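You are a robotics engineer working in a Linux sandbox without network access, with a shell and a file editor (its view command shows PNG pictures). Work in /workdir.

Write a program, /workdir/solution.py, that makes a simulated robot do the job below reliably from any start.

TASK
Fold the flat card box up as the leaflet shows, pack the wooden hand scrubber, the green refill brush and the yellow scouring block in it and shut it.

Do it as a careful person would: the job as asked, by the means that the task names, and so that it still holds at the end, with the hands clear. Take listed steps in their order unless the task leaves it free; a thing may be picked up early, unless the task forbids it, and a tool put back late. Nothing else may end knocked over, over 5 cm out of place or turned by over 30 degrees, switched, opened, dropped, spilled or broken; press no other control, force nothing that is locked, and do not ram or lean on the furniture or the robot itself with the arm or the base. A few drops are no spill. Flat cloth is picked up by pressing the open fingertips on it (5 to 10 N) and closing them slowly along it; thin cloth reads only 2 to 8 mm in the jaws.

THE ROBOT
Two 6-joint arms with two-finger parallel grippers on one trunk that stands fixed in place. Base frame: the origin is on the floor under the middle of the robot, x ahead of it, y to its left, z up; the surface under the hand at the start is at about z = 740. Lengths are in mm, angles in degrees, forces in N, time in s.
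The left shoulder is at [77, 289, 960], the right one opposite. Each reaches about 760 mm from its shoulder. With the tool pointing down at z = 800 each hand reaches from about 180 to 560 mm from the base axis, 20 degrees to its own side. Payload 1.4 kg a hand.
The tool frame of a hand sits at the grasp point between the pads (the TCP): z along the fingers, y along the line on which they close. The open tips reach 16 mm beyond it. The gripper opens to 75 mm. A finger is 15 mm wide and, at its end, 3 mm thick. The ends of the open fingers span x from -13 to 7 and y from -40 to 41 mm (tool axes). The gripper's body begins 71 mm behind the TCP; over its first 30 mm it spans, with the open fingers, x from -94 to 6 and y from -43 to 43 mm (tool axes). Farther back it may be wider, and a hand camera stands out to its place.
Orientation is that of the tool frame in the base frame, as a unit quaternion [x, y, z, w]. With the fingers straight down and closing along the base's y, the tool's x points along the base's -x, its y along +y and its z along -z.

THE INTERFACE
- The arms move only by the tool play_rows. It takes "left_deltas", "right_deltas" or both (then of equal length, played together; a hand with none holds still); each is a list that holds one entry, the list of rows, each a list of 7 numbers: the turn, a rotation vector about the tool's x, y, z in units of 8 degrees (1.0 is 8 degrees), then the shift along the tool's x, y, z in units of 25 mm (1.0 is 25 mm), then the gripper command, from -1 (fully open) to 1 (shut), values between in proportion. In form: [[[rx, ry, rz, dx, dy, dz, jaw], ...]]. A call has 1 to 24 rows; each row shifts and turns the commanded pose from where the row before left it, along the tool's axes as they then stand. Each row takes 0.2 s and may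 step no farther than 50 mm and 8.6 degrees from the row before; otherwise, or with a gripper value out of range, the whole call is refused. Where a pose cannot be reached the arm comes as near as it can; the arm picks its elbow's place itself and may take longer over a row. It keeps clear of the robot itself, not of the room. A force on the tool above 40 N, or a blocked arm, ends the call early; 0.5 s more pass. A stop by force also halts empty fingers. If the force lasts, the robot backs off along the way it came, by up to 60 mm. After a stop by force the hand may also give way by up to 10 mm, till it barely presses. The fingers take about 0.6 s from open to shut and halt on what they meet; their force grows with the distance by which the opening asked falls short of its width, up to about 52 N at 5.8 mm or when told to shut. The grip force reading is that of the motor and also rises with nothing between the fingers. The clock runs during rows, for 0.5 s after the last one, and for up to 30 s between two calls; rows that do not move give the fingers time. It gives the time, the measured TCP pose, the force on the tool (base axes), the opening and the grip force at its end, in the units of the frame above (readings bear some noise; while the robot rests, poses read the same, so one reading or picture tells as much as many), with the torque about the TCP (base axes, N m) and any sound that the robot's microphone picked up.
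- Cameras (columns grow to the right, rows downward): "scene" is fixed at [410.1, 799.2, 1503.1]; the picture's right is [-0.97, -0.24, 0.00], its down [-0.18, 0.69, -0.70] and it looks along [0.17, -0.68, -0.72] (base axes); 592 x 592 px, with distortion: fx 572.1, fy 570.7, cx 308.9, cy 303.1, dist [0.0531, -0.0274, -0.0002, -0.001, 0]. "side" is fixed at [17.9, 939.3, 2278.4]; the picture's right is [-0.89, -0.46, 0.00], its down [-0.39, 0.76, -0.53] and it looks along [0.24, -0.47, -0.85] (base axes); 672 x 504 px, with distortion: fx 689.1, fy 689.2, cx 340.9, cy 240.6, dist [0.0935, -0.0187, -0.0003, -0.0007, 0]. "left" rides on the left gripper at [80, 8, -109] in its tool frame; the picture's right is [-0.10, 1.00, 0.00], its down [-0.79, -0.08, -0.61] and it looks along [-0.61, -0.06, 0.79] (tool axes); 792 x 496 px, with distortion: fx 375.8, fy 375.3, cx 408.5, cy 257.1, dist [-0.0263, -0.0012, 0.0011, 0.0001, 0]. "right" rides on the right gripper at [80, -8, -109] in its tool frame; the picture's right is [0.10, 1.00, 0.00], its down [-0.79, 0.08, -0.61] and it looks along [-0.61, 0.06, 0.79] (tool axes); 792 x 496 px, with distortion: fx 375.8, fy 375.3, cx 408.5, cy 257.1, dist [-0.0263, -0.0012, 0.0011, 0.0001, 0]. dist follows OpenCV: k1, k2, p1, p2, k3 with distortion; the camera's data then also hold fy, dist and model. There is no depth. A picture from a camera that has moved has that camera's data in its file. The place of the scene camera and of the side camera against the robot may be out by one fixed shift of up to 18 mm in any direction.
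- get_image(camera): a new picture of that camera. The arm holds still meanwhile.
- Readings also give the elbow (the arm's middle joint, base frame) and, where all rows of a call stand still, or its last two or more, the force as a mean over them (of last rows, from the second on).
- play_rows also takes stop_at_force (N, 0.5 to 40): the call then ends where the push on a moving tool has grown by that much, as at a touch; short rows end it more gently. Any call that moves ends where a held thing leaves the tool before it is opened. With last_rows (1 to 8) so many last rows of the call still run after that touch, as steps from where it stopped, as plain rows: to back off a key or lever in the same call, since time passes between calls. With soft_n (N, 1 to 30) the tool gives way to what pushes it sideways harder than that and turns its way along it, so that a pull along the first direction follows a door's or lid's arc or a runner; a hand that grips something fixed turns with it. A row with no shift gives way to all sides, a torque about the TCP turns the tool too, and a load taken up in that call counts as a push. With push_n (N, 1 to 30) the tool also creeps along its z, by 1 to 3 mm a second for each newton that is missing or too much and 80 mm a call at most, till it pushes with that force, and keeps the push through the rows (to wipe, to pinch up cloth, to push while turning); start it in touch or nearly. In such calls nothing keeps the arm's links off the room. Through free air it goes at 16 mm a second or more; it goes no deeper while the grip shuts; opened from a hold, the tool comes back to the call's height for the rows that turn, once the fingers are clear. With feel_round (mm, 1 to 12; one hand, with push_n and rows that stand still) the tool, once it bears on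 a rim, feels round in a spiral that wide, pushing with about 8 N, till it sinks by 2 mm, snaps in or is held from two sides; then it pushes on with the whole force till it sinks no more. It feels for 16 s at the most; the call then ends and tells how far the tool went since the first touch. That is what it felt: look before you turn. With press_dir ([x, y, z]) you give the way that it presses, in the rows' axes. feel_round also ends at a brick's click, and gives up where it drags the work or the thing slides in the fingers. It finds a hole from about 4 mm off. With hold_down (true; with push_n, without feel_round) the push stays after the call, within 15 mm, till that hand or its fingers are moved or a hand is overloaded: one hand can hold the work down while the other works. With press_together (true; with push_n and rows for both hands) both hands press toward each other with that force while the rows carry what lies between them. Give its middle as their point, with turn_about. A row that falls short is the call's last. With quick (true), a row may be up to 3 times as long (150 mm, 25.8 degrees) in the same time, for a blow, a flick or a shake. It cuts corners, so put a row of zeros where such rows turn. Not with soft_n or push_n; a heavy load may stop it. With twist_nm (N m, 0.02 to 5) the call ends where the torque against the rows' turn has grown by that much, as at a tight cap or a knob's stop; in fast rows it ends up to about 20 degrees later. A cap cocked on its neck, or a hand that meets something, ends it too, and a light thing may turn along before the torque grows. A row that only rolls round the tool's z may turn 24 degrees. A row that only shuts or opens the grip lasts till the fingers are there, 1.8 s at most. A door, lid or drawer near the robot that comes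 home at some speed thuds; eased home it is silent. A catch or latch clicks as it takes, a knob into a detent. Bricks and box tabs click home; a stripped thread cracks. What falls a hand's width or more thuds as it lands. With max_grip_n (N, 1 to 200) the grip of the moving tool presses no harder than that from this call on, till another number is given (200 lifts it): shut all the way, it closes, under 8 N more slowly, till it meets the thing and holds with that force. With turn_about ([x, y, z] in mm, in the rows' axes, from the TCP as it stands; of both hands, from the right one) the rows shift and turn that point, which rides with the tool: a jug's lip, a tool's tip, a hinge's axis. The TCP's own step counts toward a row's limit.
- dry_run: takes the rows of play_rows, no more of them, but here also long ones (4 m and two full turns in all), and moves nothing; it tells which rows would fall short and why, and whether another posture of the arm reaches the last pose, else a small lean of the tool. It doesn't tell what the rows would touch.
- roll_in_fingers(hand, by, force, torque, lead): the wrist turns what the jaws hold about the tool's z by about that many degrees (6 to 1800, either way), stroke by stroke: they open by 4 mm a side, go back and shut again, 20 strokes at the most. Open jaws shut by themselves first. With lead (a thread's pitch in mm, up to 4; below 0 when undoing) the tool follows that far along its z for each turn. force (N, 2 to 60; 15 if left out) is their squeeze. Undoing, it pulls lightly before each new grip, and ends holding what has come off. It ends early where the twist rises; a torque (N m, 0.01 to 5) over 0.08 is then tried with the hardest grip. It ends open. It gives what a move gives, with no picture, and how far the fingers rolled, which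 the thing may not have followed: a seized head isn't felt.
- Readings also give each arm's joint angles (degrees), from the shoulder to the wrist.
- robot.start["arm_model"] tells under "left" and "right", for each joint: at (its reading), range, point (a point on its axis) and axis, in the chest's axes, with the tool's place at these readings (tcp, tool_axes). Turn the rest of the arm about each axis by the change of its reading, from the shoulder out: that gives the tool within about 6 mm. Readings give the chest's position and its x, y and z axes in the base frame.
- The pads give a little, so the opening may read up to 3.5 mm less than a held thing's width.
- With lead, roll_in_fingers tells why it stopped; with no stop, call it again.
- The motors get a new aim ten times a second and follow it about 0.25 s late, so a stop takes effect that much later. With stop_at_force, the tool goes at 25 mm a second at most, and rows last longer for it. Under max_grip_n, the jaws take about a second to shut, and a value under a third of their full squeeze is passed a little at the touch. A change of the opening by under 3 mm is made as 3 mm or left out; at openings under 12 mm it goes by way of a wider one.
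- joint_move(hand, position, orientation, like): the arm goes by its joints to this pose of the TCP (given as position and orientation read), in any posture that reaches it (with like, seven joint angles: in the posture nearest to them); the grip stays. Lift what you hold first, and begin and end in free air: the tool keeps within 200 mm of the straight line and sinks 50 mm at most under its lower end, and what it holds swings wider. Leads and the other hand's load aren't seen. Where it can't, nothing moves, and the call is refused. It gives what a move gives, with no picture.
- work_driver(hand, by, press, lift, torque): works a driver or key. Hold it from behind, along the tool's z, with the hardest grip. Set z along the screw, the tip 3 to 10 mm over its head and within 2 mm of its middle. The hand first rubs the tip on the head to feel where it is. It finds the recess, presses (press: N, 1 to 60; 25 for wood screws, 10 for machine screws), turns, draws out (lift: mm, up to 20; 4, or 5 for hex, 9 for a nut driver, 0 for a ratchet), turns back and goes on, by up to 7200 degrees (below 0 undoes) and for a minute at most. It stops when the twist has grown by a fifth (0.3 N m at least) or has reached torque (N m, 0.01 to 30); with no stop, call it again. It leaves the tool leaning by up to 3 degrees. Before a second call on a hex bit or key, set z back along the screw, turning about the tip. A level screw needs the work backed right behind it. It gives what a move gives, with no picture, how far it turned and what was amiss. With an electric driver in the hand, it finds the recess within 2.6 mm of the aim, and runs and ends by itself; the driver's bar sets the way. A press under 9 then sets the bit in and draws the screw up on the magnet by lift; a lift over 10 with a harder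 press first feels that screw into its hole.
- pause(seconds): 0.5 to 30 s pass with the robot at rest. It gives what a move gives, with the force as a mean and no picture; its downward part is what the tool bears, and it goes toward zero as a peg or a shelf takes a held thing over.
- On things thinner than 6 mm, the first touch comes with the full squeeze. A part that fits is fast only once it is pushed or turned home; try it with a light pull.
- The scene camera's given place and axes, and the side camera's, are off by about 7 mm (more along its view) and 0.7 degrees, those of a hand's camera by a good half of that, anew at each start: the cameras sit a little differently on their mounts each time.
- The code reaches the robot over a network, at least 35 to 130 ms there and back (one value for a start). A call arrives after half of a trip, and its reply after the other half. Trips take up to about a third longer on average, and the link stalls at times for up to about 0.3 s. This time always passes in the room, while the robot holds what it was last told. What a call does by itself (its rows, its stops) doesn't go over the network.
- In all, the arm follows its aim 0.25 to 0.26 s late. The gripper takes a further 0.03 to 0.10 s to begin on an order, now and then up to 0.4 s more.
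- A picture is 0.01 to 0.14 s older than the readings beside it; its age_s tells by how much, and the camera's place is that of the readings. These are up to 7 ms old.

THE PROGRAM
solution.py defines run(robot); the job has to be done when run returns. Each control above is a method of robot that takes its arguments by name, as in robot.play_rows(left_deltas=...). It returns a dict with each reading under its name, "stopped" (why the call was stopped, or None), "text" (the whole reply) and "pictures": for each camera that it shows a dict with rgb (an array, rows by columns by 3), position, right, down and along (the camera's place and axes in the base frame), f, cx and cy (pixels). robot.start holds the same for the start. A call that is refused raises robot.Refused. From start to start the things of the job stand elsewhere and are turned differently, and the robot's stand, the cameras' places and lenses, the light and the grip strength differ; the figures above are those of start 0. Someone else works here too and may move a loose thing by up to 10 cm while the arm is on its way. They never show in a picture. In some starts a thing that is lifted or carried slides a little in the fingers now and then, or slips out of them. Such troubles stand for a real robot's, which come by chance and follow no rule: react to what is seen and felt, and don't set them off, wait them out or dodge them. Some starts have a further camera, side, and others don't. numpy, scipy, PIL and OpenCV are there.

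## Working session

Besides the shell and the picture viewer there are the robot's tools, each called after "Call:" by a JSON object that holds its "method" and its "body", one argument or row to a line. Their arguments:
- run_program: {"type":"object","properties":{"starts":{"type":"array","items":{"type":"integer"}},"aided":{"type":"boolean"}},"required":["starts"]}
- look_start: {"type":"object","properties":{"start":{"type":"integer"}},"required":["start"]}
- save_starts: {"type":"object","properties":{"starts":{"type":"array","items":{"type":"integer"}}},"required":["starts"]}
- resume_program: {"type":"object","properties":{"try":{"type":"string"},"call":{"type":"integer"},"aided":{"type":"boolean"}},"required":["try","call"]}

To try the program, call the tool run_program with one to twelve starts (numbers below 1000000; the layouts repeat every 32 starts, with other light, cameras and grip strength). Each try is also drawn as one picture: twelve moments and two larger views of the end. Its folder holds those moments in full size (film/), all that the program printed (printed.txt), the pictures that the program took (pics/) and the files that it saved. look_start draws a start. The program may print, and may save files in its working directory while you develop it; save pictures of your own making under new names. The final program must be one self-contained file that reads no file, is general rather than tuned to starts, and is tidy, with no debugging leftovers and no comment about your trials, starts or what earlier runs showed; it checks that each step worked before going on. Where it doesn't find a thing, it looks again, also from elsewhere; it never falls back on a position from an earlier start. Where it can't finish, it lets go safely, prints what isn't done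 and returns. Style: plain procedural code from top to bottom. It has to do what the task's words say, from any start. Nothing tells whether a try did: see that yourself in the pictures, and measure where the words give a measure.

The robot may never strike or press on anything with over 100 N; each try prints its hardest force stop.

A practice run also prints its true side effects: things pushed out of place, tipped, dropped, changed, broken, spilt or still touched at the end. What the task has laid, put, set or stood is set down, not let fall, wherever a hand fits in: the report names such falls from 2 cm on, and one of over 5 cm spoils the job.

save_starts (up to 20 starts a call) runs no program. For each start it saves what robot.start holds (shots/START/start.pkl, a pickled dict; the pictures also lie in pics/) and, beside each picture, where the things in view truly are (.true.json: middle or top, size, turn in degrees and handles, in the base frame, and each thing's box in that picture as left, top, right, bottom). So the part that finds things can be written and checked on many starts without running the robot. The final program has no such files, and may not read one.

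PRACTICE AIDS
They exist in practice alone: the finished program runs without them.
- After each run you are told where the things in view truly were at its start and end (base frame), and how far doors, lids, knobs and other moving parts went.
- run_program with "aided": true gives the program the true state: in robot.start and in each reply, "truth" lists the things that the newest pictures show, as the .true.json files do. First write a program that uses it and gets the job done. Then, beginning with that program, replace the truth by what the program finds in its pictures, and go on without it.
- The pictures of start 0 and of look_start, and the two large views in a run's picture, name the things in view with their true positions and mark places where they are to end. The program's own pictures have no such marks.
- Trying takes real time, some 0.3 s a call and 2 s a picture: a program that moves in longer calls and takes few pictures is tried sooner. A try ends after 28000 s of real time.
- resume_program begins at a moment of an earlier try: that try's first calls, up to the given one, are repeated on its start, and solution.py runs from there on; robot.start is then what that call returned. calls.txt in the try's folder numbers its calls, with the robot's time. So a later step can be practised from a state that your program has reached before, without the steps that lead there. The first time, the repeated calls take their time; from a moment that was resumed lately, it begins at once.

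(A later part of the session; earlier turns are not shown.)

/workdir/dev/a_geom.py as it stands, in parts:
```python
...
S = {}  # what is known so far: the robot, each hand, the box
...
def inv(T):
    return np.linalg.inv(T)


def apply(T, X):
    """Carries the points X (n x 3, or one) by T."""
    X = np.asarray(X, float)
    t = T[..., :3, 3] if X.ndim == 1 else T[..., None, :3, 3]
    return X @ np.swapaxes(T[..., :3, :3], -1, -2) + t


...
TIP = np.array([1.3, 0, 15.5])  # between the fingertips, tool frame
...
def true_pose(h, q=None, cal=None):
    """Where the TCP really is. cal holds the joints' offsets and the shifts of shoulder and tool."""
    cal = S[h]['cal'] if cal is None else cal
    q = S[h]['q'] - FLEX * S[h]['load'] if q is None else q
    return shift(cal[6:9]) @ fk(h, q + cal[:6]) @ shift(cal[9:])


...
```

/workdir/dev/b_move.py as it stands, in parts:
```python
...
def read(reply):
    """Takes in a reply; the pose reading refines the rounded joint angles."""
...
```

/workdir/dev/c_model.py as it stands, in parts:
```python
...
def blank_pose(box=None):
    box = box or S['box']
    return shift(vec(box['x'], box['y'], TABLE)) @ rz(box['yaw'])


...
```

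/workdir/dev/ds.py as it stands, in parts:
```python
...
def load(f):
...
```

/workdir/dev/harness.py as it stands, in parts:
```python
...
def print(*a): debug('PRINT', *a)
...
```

```bash
cd /workdir/dev; cat ds.py vs.py; cat a_geom.py | sed -n 1,200p
```

```text
exec(open('/workdir/dev/off.py').read())
import glob
SHORT = {'left side':'LS','right side':'RS','left front ear':'LF','right front ear':'RF','left back ear':'LB','right back ear':'RB','front wall':'FW','wall top':'WT','inner wall':'IW','back wall':'BW','lid':'LID','lid flap':'FL','left lid wing':'LW','right lid wing':'RW'}
def load(f):
    d=pickle.load(open(f,'rb')); S.update(d['S']); S['clutter']=[]
    S['reply']={h+'_finger_gap':S[h]['gap'] for h in HANDS}
    V=[]
    for v in d['views']:
        v=dict(v,rgb=cv2.imdecode(v['png'],1)); V.append(make_view(v,v['pose']))
    now={n:d['truth']['flat card box '+n]['now'] for n in SHORT if 'flat card box '+n in d['truth']}
    return V,now,d
# vs.py RUN n n n ... : sheet of the pictures behind log marks (v###.pkl or s###*.png), with the tray's true place
import sys,glob,pickle,cv2,numpy as np
exec(open('/workdir/dev/draw.py').read())
d=glob.glob('/workdir/runs/'+sys.argv[1])[0]; ims=[]
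for n in map(int,sys.argv[2:]):
    for f in glob.glob(d+'/s%03d_*.png'%n): im=cv2.imread(f); cv2.putText(im,f.split('/')[-1],(5,25),0,.9,(0,255,255),2); ims.append(im)
    for f in glob.glob(d+'/v%03d.pkl'%n):
        D=pickle.load(open(f,'rb')); t=D['truth'].get('grey order tray'); print(n,t and (t['centre'],t['yaw']))
        for v in D['views']: im=cv2.imdecode(v['png'],1)[...,::-1].copy(); cv2.putText(im,'#%d %s'%(n,v['hand']),(5,25),0,.9,(0,255,255),2); ims.append(im)
ims=[(255*(i/255.)**.75).astype(np.uint8) for i in ims]
sheet(ims,min(len(ims),3) if len(ims)!=4 else 2,520)
import cv2
import numpy as np
from scipy.ndimage import binary_closing, binary_fill_holes, binary_opening, distance_transform_edt, map_coordinates
from scipy.optimize import least_squares
from scipy.spatial.distance import cdist
from scipy.spatial.transform import Rotation

HANDS = ('left', 'right')
SIDE = {'left': 1, 'right': -1}
OTHER = {'left': 'right', 'right': 'left'}
TABLE = 740.
S = {}  # what is known so far: the robot, each hand, the box


class Setback(Exception):
    """A step did not work."""


# ---------------------------------------------------------------- poses (4 x 4, any batch shape)

def vec(*parts):
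    return np.stack(np.broadcast_arrays(*[np.asarray(p, float) for p in parts]), -1)


def shift(t):
    t = np.asarray(t, float)
    T = np.zeros(t.shape[:-1] + (4, 4)) + np.eye(4)
    T[..., :3, 3] = t
    return T


def turn(v):
    """Rotation by a rotation vector in degrees."""
    v = np.radians(v)
    T = shift(0 * v)
    T[..., :3, :3] = Rotation.from_rotvec(v.reshape(-1, 3)).as_matrix().reshape(v.shape + (3,))
    return T


def turn_of(T):
    return np.degrees(Rotation.from_matrix(T[:3, :3]).as_rotvec())


def axis_turn(i, j, angle):
    a = np.radians(angle)
    T = np.zeros(np.shape(a) + (4, 4)) + np.eye(4)
    T[..., i, i] = T[..., j, j] = np.cos(a)
    T[..., j, i] = np.sin(a)
    T[..., i, j] = -np.sin(a)
    return T


def rx(angle):
    return axis_turn(1, 2, angle)


def ry(angle):
    return axis_turn(2, 0, angle)


def rz(angle):
    return axis_turn(0, 1, angle)


def inv(T):
    return np.linalg.inv(T)


def apply(T, X):
    """Carries the points X (n x 3, or one) by T."""
    X = np.asarray(X, float)
    t = T[..., :3, 3] if X.ndim == 1 else T[..., None, :3, 3]
    return X @ np.swapaxes(T[..., :3, :3], -1, -2) + t


def between(A, B, t):
    t = np.asarray(t, float)[..., None]
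    return shift(t * (B - A)[:3, 3]) @ A @ turn(t * turn_of(inv(A) @ B))


def nudge(x, about):
    return shift(x[:3] + about) @ turn(x[3:6]) @ shift(-about)


def norm(v):
    return np.linalg.norm(v, axis=-1)


def cosd(a):
    return np.cos(np.radians(a))


def sind(a):
    return np.sin(np.radians(a))


def atand(y, x):
    return np.degrees(np.arctan2(y, x))


def wrap(a):
    return (a + 180) % 360 - 180


def first(items):
    return items[0]


def second(items):
    return items[1]


def join(*groups):
    return [np.concatenate(parts) for parts in zip(*groups)]


def leaning(P):
    """Tool orientations from rows of (lean toward x, lean toward y, roll): where the wrist goes."""
    return turn(vec(-P[..., 1], P[..., 0], 0)) @ rz(P[..., 2]) @ DOWN


def backed(T, distance):
    return T @ shift([0, 0, -distance])


DOWN = ry(180)


# ---------------------------------------------------------------- the arm

LIMITS = np.array([[-148, 173], [-88, 118], [25, 175], [-88, 88], [2, 178], [-118, 118]], float)
UPPER, FORE, WRIST, TOOL = 264., np.array([245., 0, 60]), 74., np.array([44., 0, 166.25])
FRICTION = np.array([.42, 1.3, .9, .85, .85, .65])  # degrees of lag at which a joint starts to move
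STIFFNESS = np.radians([80, 80, 80, 10, 10, 10]) * 1000  # N mm a degree
FLEX = .1  # share of a load's deflection that the links add to the motors'
TIP = np.array([1.3, 0, 15.5])  # between the fingertips, tool frame


def shoulder(h):
    return np.array([60., 300 * SIDE[h], 960])


def links(h, q):
    """Frames of the six joints and of the TCP."""
    s, q = SIDE[h], np.moveaxis(np.asarray(q, float), -1, 0)
    F = [shift(shoulder(h)) @ rz(-s * q[0])]
    F.append(F[-1] @ shift([20, 0, 0]) @ ry(q[1]))
    F.append(F[-1] @ shift([0, 0, UPPER]) @ ry(q[2] - 90))
    F.append(F[-1] @ shift(FORE) @ ry(q[3] - 90))
    F.append(F[-1] @ shift([0, 0, -WRIST]) @ rx(s * (q[4] - 90)))
    F.append(F[-1] @ rz(s * q[5]))
    return F + [F[-1] @ DOWN @ shift(TOOL)]


def fk(h, q):
    return links(h, q)[6]


def jacobian(h, q, point):
    """Shift (mm) and turn of a point of the tool for each radian of each joint."""
    F, s = links(h, q), SIDE[h]
    axes = [f[..., :3, i] * k for f, i, k in zip(F, (2, 1, 1, 1, 0, 2), (-s, 1, 1, 1, s, s))]
    shifts = [np.cross(axis, apply(F[6], point) - f[..., :3, 3]) for f, axis in zip(F, axes)]
    return np.concatenate([np.stack(shifts, -1), np.stack(axes, -1)], -2)


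def ik(h, T):
    s, w = SIDE[h], apply(T, -TOOL) - shoulder(h)
    heading = atand(w[..., 1], w[..., 0])
    L = rz(-heading) @ T
    roll = np.degrees(np.arcsin(np.clip(L[..., 1, 2], -1, 1)))
    pitch = atand(-L[..., 0, 2], -L[..., 2, 2])
    out = norm(w[..., :2]) - 20 + WRIST * sind(pitch)
    up = w[..., 2] + WRIST * cosd(pitch)
    d, fore = np.hypot(out, up), norm(FORE)
    q2 = atand(out, up) - np.degrees(np.arccos(np.clip((UPPER**2 + d * d - fore**2) / (2 * UPPER * d), -1, 1)))
    elbow = np.degrees(np.arccos(np.clip((UPPER**2 + fore**2 - d * d) / (2 * UPPER * fore), -1, 1)))
    q3 = 180 + atand(FORE[2], FORE[0]) - elbow - np.maximum(d - UPPER - fore, 0)
    M = rx(-roll) @ ry(-pitch) @ L @ DOWN
    return vec(-s * heading, q2, q3, pitch + 180 - q2 - q3, 90 + s * roll, s * atand(M[..., 1, 0], M[..., 0, 0]))


def margin(q):
    return np.minimum(q - LIMITS[:, 0], LIMITS[:, 1] - q).min(-1)


def true_pose(h, q=None, cal=None):
    """Where the TCP really is. cal holds the joints' offsets and the shifts of shoulder and tool."""
    cal = S[h]['cal'] if cal is None else cal
    q = S[h]['q'] - FLEX * S[h]['load'] if q is None else q
    return shift(cal[6:9]) @ fk(h, q + cal[:6]) @ shift(cal[9:])


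def joints(h, T):
    cal = S[h]['cal']
    return ik(h, shift(-cal[6:9]) @ T @ shift(-cal[9:])) - cal[:6]
```

```bash
cd /workdir/dev; cat g_see.py; cat > y1.py <<'E'
exec(open('/workdir/dev/ds.py').read())
import sys
for n in sys.argv[2:]:
    V,now,d=load('/workdir/runs/%s/v%03d.pkl'%(sys.argv[1],int(n)))
    for v in V:
        T=inv(blank_pose())@v['pose']
        print(n,v['hand'],'tip',apply(T,TIP).round(1),'z',T[:3,2].round(2),'y',T[:3,1].round(2),'gap',S[v['hand']]['gap'], S[v['hand']]['q'].round(0))
E
python3 y1.py 065_start119 32 34 36 41 43 45 47 49; python3 vs.py 065_start119 32 41 43 45
```

```text
# ---------------------------------------------------------------- pictures

def camera_pose(picture):
    T = shift(picture['position'])
    T[:3, :3] = Rotation.from_matrix(np.transpose([picture[axis] for axis in ('right', 'down', 'along')])).as_matrix()
    return T


def pixels(view, X, pose=None):
    """Where points appear in a view."""
    X = apply(inv(view['pose'] if pose is None else pose), X)
    x, y = np.moveaxis(np.clip(X[..., :2] / np.maximum(X[..., 2:], 1), -2, 2), -1, 0)
    k1, k2, p1, p2, k3 = view.get('dist', [0] * 5)
    r2 = np.minimum(x * x + y * y, 2)
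    gain = 1 + r2 * (k1 + r2 * (k2 + r2 * k3))
    return vec(view['f'] * (x * gain + 2 * p1 * x * y + p2 * (r2 + 2 * x * x)) + view['cx'],
               view.get('fy', view['f']) * (y * gain + 2 * p2 * x * y + p1 * (r2 + 2 * y * y)) + view['cy'])


def sample(image, at):
    return map_coordinates(image, [at[..., 1], at[..., 0]], order=1)


def make_view(picture, pose):
    """Adds the brightness, two colour measures that shade leaves alone, and where no arm is in the way."""
    red, green, blue = np.moveaxis(np.log(cv2.GaussianBlur(picture['rgb'].astype(np.float32), (0, 0), .9) + 8), -1, 0)
    view = dict(picture, pose=pose, light=green.copy(), warm=red - green, tone=green - .45 * red - .55 * blue)
    view['open'] = np.pad(np.ones(np.array(red.shape) - 6, np.float32), 3)
    for h in HANDS:
        middles, radii = arm_balls(h, S[h]['q'], opening(h))
        for X, at, r in zip(apply(inv(pose), middles), pixels(view, middles), radii):
            if X[2] > r + 30 and norm(X[:2]) < 1.6 * X[2]:
                cv2.circle(view['open'], at.astype(int).tolist(), int(view['f'] * (r + 6) / X[2]) + 2, 0, -1)
    return view


def take_picture(camera):
    reply = S['robot'].get_image(camera=camera)
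    listen(reply)
    return reply['pictures'][camera]


def take_view(h):
    picture = take_picture(h)
    return dict(make_view(picture, true_pose(h) @ S[h]['mount']), hand=h, q=S[h]['q'])


def peak(strength, offsets):
    """For each row, the place and the height of its highest hump."""
    top = strength.max(1)
    weights = np.maximum(strength - .6 * top[:, None], 0) * (np.abs(offsets - offsets[strength.argmax(1), None]) < 3)
    return weights @ offsets / (weights.sum(1) + 1e-9), top


def robust_step(J, miss, scale, sigma, prior, spread):
    """The step that best takes out these misses and the priors' misses, heedless of outliers, with its covariance."""
    step = np.zeros(len(prior))
    for widen in (3, 2, 1.4, 1, 1, 1):
        weights = 1 / (1 + ((miss - J @ step) / (scale * widen))**2)**2 / sigma**2
        covariance = inv(J.T @ (J * weights[:, None]) + np.diag(spread**-2.))
        step = covariance @ (J.T @ (weights * miss) + prior / spread**2)
    return step, covariance


# ---------------------------------------------------------------- finding the box in pictures

WIDE = (20, 14, 10, 7, 5, 4, 4)  # pixels searched for an edge, round by round


def panel_model(name):
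    """The planes that bound a panel, and points with their directions along its rim."""
    corners = np.c_[PANELS[name][3], np.zeros(len(PANELS[name][3]))]
    planes, points, ways = [(0, 0, 1, -CARD), (0, 0, -1, 0)], [], []
    for a, b in zip(corners, np.roll(corners, -1, 0)):
        way = (b - a) / norm(b - a)
        planes.append((way[1], -way[0], 0, way[0] * a[1] - way[1] * a[0]))
        for X in a + np.arange(4, norm(b - a) - 3, 7)[:, None] * way:
            on_tab = X[1] < -187 and 33 < abs(X[0]) < 74
            if not on_tab:
                points.append(X)
                ways.append(way)
    return np.array(planes, float), np.array(points), np.array(ways)


MODELS = {name: panel_model(name) for name in PANELS}


def cast(eye, targets, poses):
    """How far along the way from the eye to each target the box is met (1 at the target), and its normal there."""
    depth, normals = np.full(len(targets), np.inf), np.zeros((len(targets), 3))
    for name, T in poses.items():
        planes = MODELS[name][0] @ inv(T)
        rate = (targets - eye) @ planes[:, :3].T + 1e-9
        t = -(planes[:, :3] @ eye + planes[:, 3]) / rate
        enter = np.where(rate < 0, t, 0)
        near = enter.max(1)
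        met = (near < np.where(rate > 0, t, np.inf).min(1)) & (near < depth)
        depth[met], normals[met] = near[met], planes[enter[met].argmax(1), :3]
    return depth, normals


def box_edges(view, box, names=PANELS):
    """Points of the box's edges that a view should show: their panel, place on the blank, place in the room, the way
    across the edge (outward on the silhouette), and whether they are on the silhouette."""
    poses, eye = panel_poses(box), view['pose'][:3, 3]
    rims = [(name, z) for name in names for z in (0, CARD / 2, CARD)]
    panel = np.concatenate([[list(PANELS).index(name)] * len(MODELS[name][1]) for name, _ in rims])
    flat = np.vstack([MODELS[name][1] + z * UP for name, z in rims])
    X = np.vstack([apply(poses[name], MODELS[name][1] + z * UP) for name, z in rims])
    across = np.cross(X - eye, np.vstack([MODELS[name][2] @ poses[name][:3, :3].T for name, _ in rims]))
    steep = norm(across) / norm(X - eye) > .25
    across /= norm(across)[:, None]
    shown = steep & (sample(view['open'], pixels(view, X)) > .99)
    panel, flat, X, across = panel[shown], flat[shown], X[shown], across[shown]
    depth, normals = cast(eye, (X + np.multiply.outer([-4, -.4, .4, 4], across)).reshape(-1, 3), poses)
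    met, normals = np.isfinite(depth).reshape(4, -1), normals.reshape(4, -1, 3)
    behind = (np.minimum(depth, 9).reshape(4, -1) - 1) * norm(X - eye)
    middle = flat[:, 2] == CARD / 2
    on_table = eye[0] + (X[:, 0] - eye[0]) * (eye[2] - TABLE) / np.maximum(eye[2] - X[:, 2], 1) > S['edge'] + 5
    outer = ~middle & on_table & (met[0] == met[1]) & (met[2] == met[3]) & (met[1] != met[2])
    inner = middle & met.all(0) & (np.abs(behind[1:3].min(0)) < 5) & ((normals[0] * normals[3]).sum(1) < .8)
    across[met[3]] *= -1
    return [part[outer | inner] for part in (panel, flat, X, across, outer)]


def edge_profiles(view, X, across, outer, reach):
    """The edges' pixels and normals, offsets along these, and how strong an edge there is at each (1 is plain)."""
    at = pixels(view, X)
    normal = pixels(view, X + across) - at
    normal /= norm(normal)[:, None]
    offsets = np.arange(-reach - 2, reach + 2.1, .5)
    grid = at[:, None] + offsets[:, None] * normal[:, None] + np.multiply.outer([-2, 0, 2], normal[:, None, ::-1] * [1, -1])
    tone, light, free = (sample(view[key], grid).mean(0) for key in ('tone', 'light', 'open'))
    strength = np.where(outer[:, None], (tone[:, :-8] - tone[:, 8:]) / .06, np.abs(light[:, :-8] - light[:, 8:]) / .2)
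    return at, normal, offsets[4:-4], strength * (np.minimum(free[:, :-8], free[:, 8:]) > .99)


def fit_box(views, box, spreads, camera_spread=(1.5, .3), reaches=(14, 10, 7, 5, 4, 4)):
    """Adjusts the named values of the box's state, each within its spread, and the cameras' poses to the pictures.
    Gives the state, the cameras' poses, the covariance and, for each view, which silhouette points were found."""
    keys, prior = list(spreads), np.array([box[key] for key in spreads], float)
    n, about = len(keys), np.array([0, 0, 150.])
    spread = np.r_[list(spreads.values()), np.tile(np.repeat(camera_spread, 3), len(views))]
    x = np.zeros(len(spread))
    for reach in reaches:
        varied = {**box, **dict(zip(keys, (prior + x[:n] + np.eye(n + 1, n, -1) * .1).T))}
        poses = np.stack([np.broadcast_to(T, (n + 1, 4, 4)) for T in panel_poses(varied).values()], 1)
        rows, found = [], []
        for i, view in enumerate(views):
            own = slice(n + 6 * i, n + 6 * i + 6)
            cameras = [view['pose'] @ nudge(x[own] + step, about) for step in np.eye(7, 6, -1) * .1]
            view = dict(view, pose=cameras[0])
            panel, flat, X, across, outer = box_edges(view, {**box, **dict(zip(keys, prior + x[:n]))})
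            at, normal, offsets, strength = edge_profiles(view, X, across, outer, reach)
            miss, top = peak(strength * (1 - .3 * (offsets / reach)**2), offsets)
            J = np.zeros((len(X), len(x)))
            moved = np.einsum('knij,nj->kni', poses[1:, panel, :3], np.c_[flat, np.ones(len(X))])
            J[:, :n] = ((pixels(view, moved) - at) * normal).sum(-1).T * 10
            J[:, own] = ((pixels(view, X, np.array(cameras[1:])) - at) * normal).sum(-1).T * 10
            rows.append((J[top > .5], miss[top > .5], np.where(outer, 1, 2.5)[top > .5]))
            found.append(((top > .5) & (np.abs(miss) < 2))[outer])
        J, miss, loose = join(*rows)
        step, covariance = robust_step(J, miss, max(reach / 3, 1.5) * np.sqrt(loose), 1.5 * loose, -x, spread)
        x += step
    cameras = [view['pose'] @ nudge(x[n + 6 * i:n + 6 * i + 6], about) for i, view in enumerate(views)]
    return {**box, **dict(zip(keys, prior + x[:n]))}, cameras, covariance, found


def with_angles(box, names, angles):
    """The state with these creases at one angle, or at one each."""
    return {**box, **dict(zip(names, np.broadcast_to(angles, len(names))))}


def scan_angles(views, box, names, angles):
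    """The state, of those with the creases at these angles, in which their panels' edges stand out best."""
    moving = [name for name, (parent, *_) in PANELS.items() if name in names or parent in names or 'tip' in names]
    scores = np.zeros(len(angles))
    for i, angle in enumerate(angles):
        for view in views:
            _, _, X, across, outer = box_edges(view, with_angles(box, names, angle), moving)
            scores[i] += (np.minimum(edge_profiles(view, X, across, outer, 3)[3].max(1, initial=0), 1.2) - .45).sum()
    return with_angles(box, names, angles[scores.argmax()])


def locate_box(views, box, shifts, turns):
    """The state, of those shifted and turned by so much, whose silhouette parts card from table best."""
    probes = []
    for view in views:
        eye, poses = view['pose'][:3, 3], panel_poses(box)
        X = apply(blank_pose(box), np.mgrid[-210:211:15, -250:381:15, 3:4].reshape(3, -1).T)
        met = np.isfinite(cast(eye, X, poses)[0]).reshape(29, -1).astype(np.uint8)
        band = cv2.morphologyEx(met, cv2.MORPH_GRADIENT, np.ones((5, 5))).ravel() > 0
        probes.append((apply(inv(blank_pose(box)), X[band]), met.ravel()[band] * 2. - 1))

    def score(P):
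        total = 0
        for view, (X, sign) in zip(views, probes):
            at = pixels(view, apply(blank_pose(dict(zip(PLACE, P.T))), X))
            tone, free = sample(view['tone'], at), sample(view['open'], at) * (sample(view['light'], at) > 3.7)
            level = (tone * free).sum(1, keepdims=True) / (free.sum(1, keepdims=True) + 1)
            total = total + (np.clip(tone - level, -.04, .04) * free) @ sign
        return total

    steps = np.arange(-shifts, shifts + 1, 25)
    grid = vec(*np.meshgrid(steps, steps, np.arange(-turns, turns + 1, 10))).reshape(-1, 3) + [box['x'], box['y'], box['yaw']]
    scores = np.concatenate([score(part) for part in np.array_split(grid, len(grid) // 500 + 1)])
    best, _ = max((search(score, P - [25, 25, 10], P + [25, 25, 10]) for P in grid[np.argsort(-scores)[:3]]), key=second)
    return {**box, 'x': best[0], 'y': best[1], 'yaw': wrap(best[2])}
32 left tip [-132.9  -79.5  197.4] z [ 0.2  0.6 -0.8] y [-0.   0.8  0.6] gap 40.0 [ 9. 38. 87. 56. 80.  7.]
34 right tip [140.  -70.4 187.4] z [-0.2  0.6 -0.8] y [0.1 0.8 0.6] gap 40.0 [34. 40. 84. 43. 82. 39.]
36 right tip [ 107.3 -147.   149.2] z [-0.1  0.9 -0.5] y [-0.   0.4  0.9] gap 40.0 [ 50.  28. 103.  27. 110.  53.]
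41 left tip [-88.9  26.9 279.1] z [ 0.2 -0.4 -0.9] y [-0.1 -0.9  0.4] gap 40.0 [ 54.  31.  87.  68. 108. -30.]
43 left tip [-82.7  91.1 232.2] z [ 0.1 -0.7 -0.7] y [-0.2 -0.7  0.7] gap 40.0 [ 48.   5. 121.  39.  91. -44.]
45 left tip [101.2  96.  275.9] z [ 0.1 -0.7 -0.7] y [-0.2 -0.7  0.7] gap 40.0 [ 36.  25.  86.  52.  88. -66.]
47 left tip [ 89.1  -3.3 289. ] z [ 0.3  0.3 -0.9] y [-0.   0.9  0.3] gap 40.0 [ 14.  17. 107.  42.  69.  92.]
49 left tip [ 93.4 -51.5 276.4] z [ 0.3  0.5 -0.8] y [-0.1  0.9  0.5] gap 40.0 [ 24.  10. 113.  41.  84. 103.]
32 None
41 None
43 None
45 None
```

View /tmp/a.png

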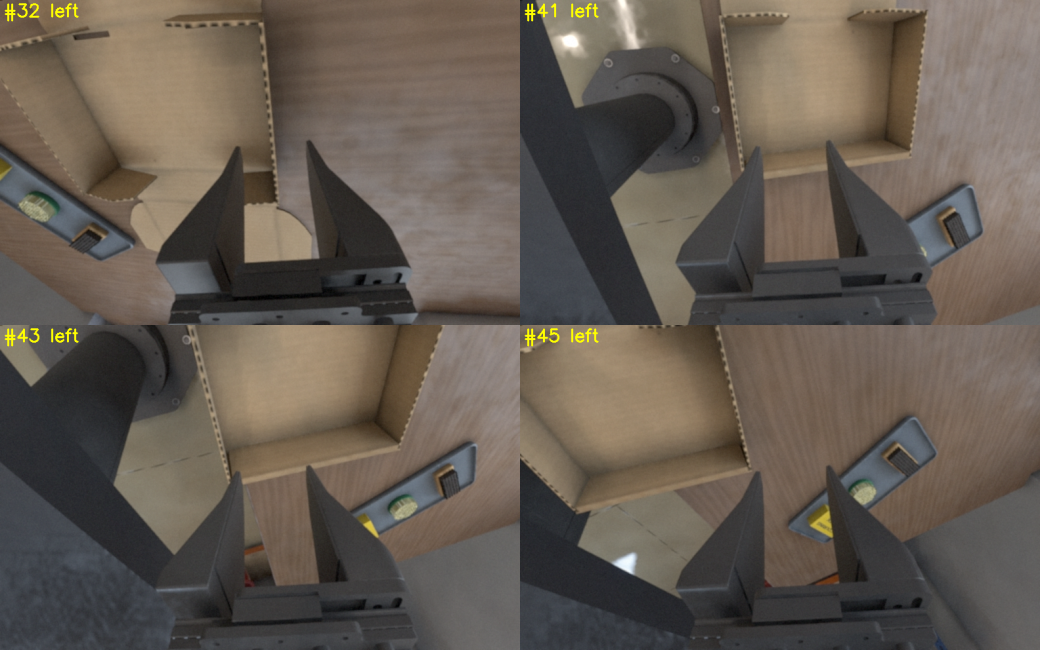

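```bash
cd /workdir/dev; cat > y1.py <<'E'
exec(open('/workdir/dev/ds.py').read())
import sys
for n in sys.argv[2:]:
    V,now,d=load('/workdir/runs/%s/v%03d.pkl'%(sys.argv[1],int(n)))
    for v in V:
        h=v['hand']; T=inv(blank_pose())@true_pose(h)
        print(n,h,'tip',apply(T,TIP).round(1),'z',T[:3,2].round(2),'y',T[:3,1].round(2),'gap',S[h]['gap'], 'q',S[h]['q'].round(1),'cmd-q',(S[h]['command']-S[h]['q']).round(1))
E
python3 y1.py 065_start119 32 34 36 37 38 40 41 42 43 44 45 47 49
```

```text
32 left tip [-110.6   -4.8   84.2] z [ 0.2 -0.  -1. ] y [-1.  -0.  -0.2] gap 40.0 q [ 9.4 38.  86.8 55.6 80.5  7. ] cmd-q [ 0.3  1.8 -0.3 -0.5  0.5  0.4]
34 right tip [113.2  -1.4  82.2] z [-0.2  0.  -1. ] y [-1.  -0.   0.2] gap 40.0 q [33.6 39.8 83.6 42.7 81.5 39.4] cmd-q [ 0.1  1.2  0.1 -0.2  0.7 -0.6]
36 right tip [101.4 -38.5  80.3] z [-0.   0.4 -0.9] y [-1.  0.  0.] gap 40.0 q [ 50.1  27.8 102.9  27.  110.4  53.4] cmd-q [ 0.3  0.4  1.  -1.   1.   0.5]
37 left tip [-51.5  97.7 207.3] z [ 0.2 -0.3 -0.9] y [1.  0.3 0.1] gap 0.0 q [ 20.2  -2.6 110.5  58.8  78.6 -50.6] cmd-q [ 0.4 -0.6  0.4 -0.8 -0.7 -0.9]
37 right tip [ -39.3 -137.5  205.4] z [ 0.   0.4 -0.9] y [-0.9  0.4  0.1] gap 0.0 q [ 40.6  16.   89.4  53.   76.3 -25.7] cmd-q [ 0.1 -0.9  0.6 -0.7  0.4  0.5]
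38 left tip [-7.9 77.4 62.5] z [ 0.3 -0.4 -0.9] y [-0.8  0.4 -0.5] gap 0.0 q [  5.4  17.3 134.5   8.5  69.5  69.1] cmd-q [-0.4  1.6  0.2 -1.1 -1.   0.4]
40 left tip [-47.7 147.9 195.5] z [ 0.3 -0.6 -0.7] y [ 0.8  0.5 -0.1] gap 0.0 q [ -8.   -9.  125.3  48.5  46.3 -53.6] cmd-q [10.   5.7 -3.9  3.9 14.5  8.2]
40 right tip [ -80.1 -149.1  159.4] z [ 0.1  0.5 -0.8] y [-0.7  0.7  0.3] gap 0.0 q [ 37.5  -2.2 124.7  24.5  71.    0.8] cmd-q [-0.5 -1.4  1.2 -1.  -0.9 -1. ]
41 left tip [-63.7 -15.5 150.7] z [ 0.2  0.3 -0.9] y [1.  0.  0.2] gap 40.0 q [ 53.8  30.8  87.2  67.9 108.2 -30.5] cmd-q [ 2.6 17.3 -7.   7.9 -3.   1.6]
42 left tip [-70.8 213.  189.8] z [ 0.3 -0.7 -0.6] y [ 0.3  0.7 -0.7] gap 0.0 q [-28.   11.7 111.3  69.5  39.8 -43. ] cmd-q [ 8.2 -1.   1.5 -2.1 12.9 14.3]
42 right tip [-123.8  -52.1  188.8] z [ 0.2  0.5 -0.8] y [-0.2  0.8  0.5] gap 0.0 q [ 54.   -0.4 120.2  18.7  84.7  51.6] cmd-q [ 0.2 -1.2  1.3 -1.3 -0.5  0.5]
43 left tip [-62.6  -1.7 132.7] z [ 0.2 -0.2 -1. ] y [1.  0.  0.2] gap 40.0 q [ 48.    5.3 121.   38.9  91.3 -43.7] cmd-q [ 3.4 14.9 -4.7  7.  -1.   3.4]
44 left tip [-53.8 167.9 209.8] z [ 0.2 -0.7 -0.7] y [ 0.1  0.7 -0.7] gap 0.0 q [-16.9   7.4 109.7  68.4  44.7 -23.9] cmd-q [ 8.6  3.7 -1.5 -0.7 12.5 13.9]
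44 right tip [ -90.5 -130.7  176.1] z [ 0.1  0.7 -0.7] y [-0.1  0.7  0.7] gap 0.0 q [ 33.7 -10.4 138.8  10.2  59.9  42.6] cmd-q [-0.1 -0.6  1.  -1.3 -1.   0.1]
45 left tip [125.5   6.  174.8] z [ 0.3 -0.1 -1. ] y [1.  0.  0.3] gap 40.0 q [ 35.8  25.4  86.   52.4  87.5 -66. ] cmd-q [ 3.3 17.4 -7.   6.3  2.8  2.1]
47 left tip [126.7  28.8 160.6] z [ 0.2 -0.3 -0.9] y [-1.  -0.  -0.2] gap 40.0 q [ 13.7  17.1 107.4  42.   69.3  92.2] cmd-q [ 4.8 12.2 -3.   4.3  8.9  3.7]
49 left tip [128.8   7.  157.1] z [ 0.3 -0.1 -1. ] y [-1.  -0.  -0.3] gap 40.0 q [ 23.8   9.9 113.4  41.4  84.  103.1] cmd-q [ 5.2 14.4 -4.9  6.2  6.2  4.3]
```

```bash
cd /workdir; grep -v "^  place\|cal view" runs/065_start128/log.txt | sed 's/ \[[-0-9. Nr]*\]\( \[[-0-9. Nr]*\]\)\{3,\}/ ../' | cut -c1-200 | sed -n '1,40p;/CHECKPOINT 3/,$p' | head -150
```

```text
blank 344 [547, 162, 34]
cal [-0.7  0.2  0.4  0.  -2.  -1.5  0.3  0.4  2.1 -0.7 -1.2  0.3] [-0.7  0.   0.3  1.5 -0.4  1.1 -0.3 -0.4 -2.6  0.1 -0.6 -0.5] 14 [2.  2.5 0.9 1.7 1.6 3.5 1.3 2.4 3.1 0.9 1.4 1.6 2.1 1.6]
spot yellow scouring block 0 0
spot yellow scouring block 0.96 [ 512.1 -237.2]
spot green refill brush 0.93 [ 428.9 -230.2]
spot wooden hand scrubber 0.96 [ 345.5 -217.8]
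edge 265.0
CHECKPOINT 0 121.2 real 143 cpu 17 ['231352', '225088']
== left side 151 right [16.  -1.6 -0.4  2.7 38.3 -0.3] -0.7
  #1 glance left 58/66 at 527 147 33 err [-2.6 -2.   0.5]
    holds tip [10.4 27.7  6.6] F [ 6.  2. 28.]
  #2 glance right 61/63 at 526 148 33 err [-4.5 -0.3 -0. ]
    table tip [-158.    -4.3   -0.1] F [-0.  1.  9.]
    bears tip [-154.9   -7.9   -2.1] F [-20.  -2.   3.]
    pried tip [-168.6   -3.3   33.6] F [ 6.  0. -1.]
    table tip [-157.1   -1.6    0.3] F [-4. -0. 11.]
    bears tip [-151.    -6.5   -1.4] F [-11.  -0.   3.]
 [-0 3.0N r55]PRINT the right hand is far off its path
  #3 look 0.90 at 525 144 33 err [-5.2 -4.  -0. ] LF=2
== left side 151 right [16.  -1.4 -0.4  1.1 38.2  0.5] -0.69
  #4 glance left 55/64 at 527 145 34 err [-3.1 -2.9  0.3]
    holds tip [ 7.4 26.4  6.7] F [ 7.  1. 26.]
  #5 glance right 59/60 at 526 148 33 err [-4.   0.4 -0.3]
    table tip [-158.4   -2.    -0. ] F [0. 0. 9.]
    bears tip [-156.7   -5.9   -2.6] F [-22.  -3.   2.]
    pried tip [-167.6   -1.    33.8] F [ 6.  1. -1.]
    table tip [-158.2   -0.5    0.3] F [-8. -2. 10.]
    bears tip [-152.9   -4.1   -1.7] F [-11.  -0.   3.]
 [-0 3.0N r56]PRINT the right hand is far off its path
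  #6 look 0.92 at 524 143 34 err [-5.  -3.4 -0.1] LF=2
== left side 151 right [16.  -1.3 -0.3  1.8 37.9  0.2] -0.67
  #7 glance left 60/66 at 526 142 34 err [-3.1 -4.1 -0.4]
    holds tip [13.3 21.7  4. ] F [ 9.  1. 25.]
  #8 glance right 58/60 at 525 146 34 err [-4.4  0.6 -0.2]
    table tip [-158.1   -2.3   -0. ] F [-1. -1.  9.]
    bears tip [-157.9   -6.8   -2.6] F [-21.  -0.   3.]
    pried tip [-168.8   -0.4   33.4] F [ 6.  1. -2.]
    table tip [-157.3   -1.3    0.4] F [-4. -1. 11.]
    bears tip [-137.9   -7.3    6.8] F [-6. -0.  1.]
 ..    over tip [-65.1  -0.9  17.2] F [-2. -1. -3.]
CHECKPOINT 3 995.0 real 1421 cpu 58 ['231352', '226036']
  in place front wall -14.05
  route ..
  carry right right side [ 30.   -8.8 -30.3  -0.6] 4 -0.07
  #40 glance right 89/90 at 407 99 -96 err [-1.7 -0.9  0.3]
 ..    led tip [ 98.1 -10.   30.7] F [2. 1. 2.]
  #41 look 0.85 at 379 96 0 err [-3.9 -3.   0.1] LS=89 RS=88 LF=86(89) RF=91 LB=93(89) RB=91
== front wall 0 right [ 8.  -0.1 -0.2  0.2] 10 -0.24
  #42 glance left 56/60 at 381 94 1 err [-1.7 -4.7  0.5]
    holds tip [12.4 54.6  7.1] F [-2.  4. 27.]
  #43 glance right 64/66 at 374 96 1 err [-8.1 -2.4  1. ]
    table tip [   1.  -191.5   -1.4] F [ 2.  1. 10.]
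    bears tip [  -0.4 -188.2   -1.3] F [ -5. -16.   2.]
    pried tip [  -1.3 -181.2   69.2] F [4. 3. 0.]
 [1N 0.0]    k1 2N gap 0 tip [  -2.4 -169.9   31. ] F [-3. -0.  1.]
 [1N 0.0]    k2 2N gap 0 tip [   0.7 -145.    25.8] F [-3.  0.  0.]
 [1N 0.0]    k3 2N gap 0 tip [  -0.9 -120.2   57. ] F [-0.  0. -3.]
 [2N 35.6]    k4 2N gap 36 tip [  2.3 -80.6  62.2] F [-2. -1.  1.]
    k5 1N gap 46 tip [ -1.  -68.2  55.1] F [-0. -0. -2.]
    k6 0N gap 43 tip [ -2.3 -64.8  43. ] F [-0.  0. -2.]
    k7 1N gap 33 tip [ -1.6 -59.3  38.9] F [-5. -3.  0.]
    k8 2N gap 21 tip [ -1.1 -54.3  38.4] F [-5. -3.  0.]
    k9 2N gap 18 tip [  0.9 -52.2  34.3] F [-2. -1. -2.]
    k10 1N gap 25 tip [  2.8 -41.4  22.8] F [-5. -4.  0.]
    down 27 tip [ -4.4 -74.8   5.1] F [4. 5. 1.]
    squeezed gap 0.0 tip [ -7.  -77.1   5.1] F [ 2.  3. -2.]
PRINT the inner wall is not between the fingers
  #44 look 0.67 at 379 91 0 err [-4.2 -4.2 -0.2] LS=86 RS=89 LF=84(89) RF=92 LB=94(89) RB=90 FW=89(-0) WT=84(5) IW=95(-2)
== front wall 0 right [ 8.1  0.1 -0.2 -0.1] 10 -0.23
  #45 glance left 45/63 at 380 94 -0 err [-2.9 -2.2 -0.2]
    holds tip [ 9.4 54.5  7.2] F [-3.  6. 26.]
  #46 glance right 40/87 at 375 93 -1 err [-8.  -1.7 -0.8]
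    k7 1N gap 31 tip [ -1.8 -63.1  35.7] F [-1.  0. -3.]
    k8 2N gap 21 tip [ -1.6 -54.7  37.8] F [-4. -2.  1.]
    k9 2N gap 18 tip [  0.9 -52.   35.2] F [-5. -5.  1.]
    k10 1N gap 25 tip [  0.9 -44.1  19.6] F [-6. -5.  1.]
    down 27 tip [ -5.6 -76.1   4.9] F [ 4.  6. -0.]
    squeezed gap 0.0 tip [ -6.9 -76.9   4.7] F [ 1.  2. -2.]
PRINT the inner wall is not between the fingers
  #47 look 0.74 at 381 87 0 err [-3.4 -4.6  0.1] LS=85(88) RS=91(87) LF=83(89) RF=93 LB=96(89) RB=89 FW=94(-0) WT=84(5) IW=95(-2)
== front wall 0 right [ 7.9  0.1 -0.1 -0.1] 10 -0.24
  #48 glance left 46/66 at 383 88 1 err [-0.5 -4.8  1.1]
    holds tip [ 6.7 55.5  7.2] F [-3.  8. 26.]
  #49 glance right 35/87 at 378 88 -0 err [-5.7 -3.8 -0.5]
    k7 1N gap 31 tip [ -4.1 -63.5  34.3] F [-1.  0. -3.]
    k8 2N gap 21 tip [  0.2 -54.2  39.6] F [-3. -1.  1.]
    k9 2N gap 18 tip [ -0.6 -52.9  32.6] F [-4. -3. -0.]
    k10 1N gap 27 tip [  0.5 -42.   21.2] F [-5. -4.  1.]
    down 27 tip [ -5.8 -76.    4.7] F [4. 6. 1.]
    squeezed gap 0.0 tip [ -6.  -75.5   4.7] F [ 5.  4. -1.]
PRINT the inner wall is not between the fingers
  #50 look 0.71 at 381 82 0 err [-3.6 -5.7  0.3] LS=84(88) RS=91(87) LF=84(89) RF=92 LB=98(89) RB=89 FW=90(-0) WT=83(5) IW=95(-2)
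  in place front wall -0.22
  route ..
  carry left right side [30.  -0.1  0.   0.9] 2 -0.0
  #51 glance left 52/75 at 385 84 -0 err [ 0.4 -4.1 -0.6]
 [1N 2.1] [1N 2.1]    led tip [95.1 -0.2 30.9] F [ 0. -1. -3.]
  #52 look 0.66 at 378 160 -8 err [-4.2 -1.8  0.2] LS=88 RS=91 LF=82(89) RF=91 LB=95(89) RB=91(88) FW=93(-0) WT=84(5) IW=96(-2)
== front wall 0 right [ 8.   4.6 -1.  -2.1] 10 -0.3
  #53 glance left 59/72 at 381 161 -8 err [-1.9 -0.7  0.2]
    holds tip [-1.1 44.4  6.2] F [-3.  3. 25.]
  #54 glance right 37/83 at 377 161 -9 err [-6.1 -0.1 -1. ]
    k7 1N gap 31 tip [ -4.9 -62.5  36.2] F [-1. -1. -2.]
    k8 2N gap 22 tip [ -1.3 -52.7  41.9] F [-3. -3.  0.]
    k9 2N gap 16 tip [ -1.5 -52.2  34.5] F [-1. -1. -3.]
    k10 2N gap 27 tip [ -1.7 -42.3  20.3] F [-5. -8.  1.]
    down 27 tip [ -7.6 -75.6   6.3] F [-1.  1.  1.]
    squeezed gap 0.0 tip [ -8.9 -78.2   6.6] F [ 0.  1. -1.]
PRINT the inner wall is not between the fingers
  #55 look 0.60 at 380 157 -9 err [-2.6 -3.2 -0.4] LS=88 RS=91 LF=81(89) RF=92 LB=96(89) RB=92(88) FW=93(0) WT=70(5) IW=108(-2)
== front wall 0 right [ 7.6  4.4 -0.2 -0.9] 10 -0.24
  #56 glance left 68/93 at 380 159 -8 err [-2.5 -1.5  0.1]
    holds tip [-15.3  55.4   6.3] F [-3.  5. 26.]
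  #57 glance right 37/83 at 376 159 -9 err [-7.2 -0.6 -1. ]
    k7 1N gap 31 tip [ -1.8 -63.3  34.6] F [-1.  0. -3.]
    k8 2N gap 21 tip [ -0.6 -54.7  40.7] F [-0. -1.  1.]
    k9 2N gap 18 tip [ -0.9 -52.5  31.6] F [-4. -6.  0.]
    k10 2N gap 27 tip [ -0.2 -42.9  18.7] F [-3. -4. -1.]
    down 27 tip [ -5.2 -74.6   5.9] F [3. 7. 1.]
    squeezed gap 0.0 tip [ -6.5 -76.7   6. ] F [ 0.  2. -2.]
PRINT the inner wall is not between the fingers
  #58 look 0.73 at 380 154 -8 err [-3.1 -3.1  0.1] LS=86 RS=92(90) LF=81(89) RF=93 LB=97(89) RB=91 FW=93(-0) WT=84(5) IW=96(-1)
== front wall 0 right [ 8.2  3.5 -0.4 -1.5] 10 -0.25
  #59 glance left 51/64 at 382 158 -8 err [-1.6  0.   0.4]
    holds tip [12.  56.8  5.8] F [-4.  6. 26.]
  #60 glance right 38/85 at 377 157 -9 err [-6.1 -0.1 -0.8]
    k7 1N gap 31 tip [ -1.9 -61.8  35.5] F [-0. -0. -2.]
    k8 2N gap 21 tip [  0.1 -52.8  41.9] F [-2. -2.  0.]
    k9 2N gap 18 tip [  0.1 -51.5  35. ] F [-4. -4. -0.]
    k10 2N gap 25 tip [ -0.3 -41.2  22.1] F [-5. -8.  0.]
    down 27 tip [ -5.6 -73.9   6.4] F [3. 5. 2.]
    squeezed gap 0.0 tip [ -7.  -75.9   5.7] F [-1. -2. -2.]
PRINT the inner wall is not between the fingers
  #61 look 0.76 at 381 150 -8 err [-2.7 -3.   0.1] LS=86 RS=93(90) LF=80(89) RF=93 LB=96(89) RB=91(88) FW=93(-0) WT=84(5) IW=96(-1)
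  in place front wall -0.23
  route ..
  carry left left side [30.  -0.1 -0.  -0.5] 2 -0.0
  #62 glance left 26/56 at 381 150 -9 err [-2.8 -2.9 -0.5]
 [1N 2.1] [1N 2.1]    led tip [-99.1   1.7  32.4] F [-1.  5.  4.]
  #63 look 0.72 at 380 102 9 err [-4.9 -4.1  0.4] LS=83 RS=92 LF=83(89) RF=93 LB=94(89) RB=89 FW=91(0) WT=84(5) IW=96(-1)
== front wall 0 right [ 8.  -0.  -0.4  0.1] 10 -0.23
  #64 glance left 41/66 at 387 104 9 err [ 1.8 -2.4  0.9]
    holds tip [-9.4 55.6  5.5] F [-2.  4. 28.]
  #65 glance right 34/80 at 378 104 8 err [-7.3 -1.4 -0.8]
    k7 1N gap 31 tip [ -2.6 -60.9  35.7] F [ 1.  0. -2.]
    k8 1N gap 21 tip [ -1.9 -52.6  39.6] F [-5. -3.  0.]
    k9 1N gap 18 tip [ -1.8 -51.2  32.1] F [-6. -3. -0.]
    k10 1N gap 27 tip [ -0.1 -42.8  19.2] F [-7. -4.  0.]
  ODD None stopped in row 3 (right hand): the force on the tool passed its limit at 40 N (the readings are from after the stop); the commanded pose is now the measured one []
      ['work', 'fold_front', 'seat_tabs', 'strip', 'follow'] (array([  8. ,  31.6, 128.8,   9.2,  72.3,  75. ]), [-0.8, 2.9, 5.6]) (array([43.7, 66.2, 52.2, 60.6, 89.1, 34.4]), [-1.2, -3.2, 0.1])
```

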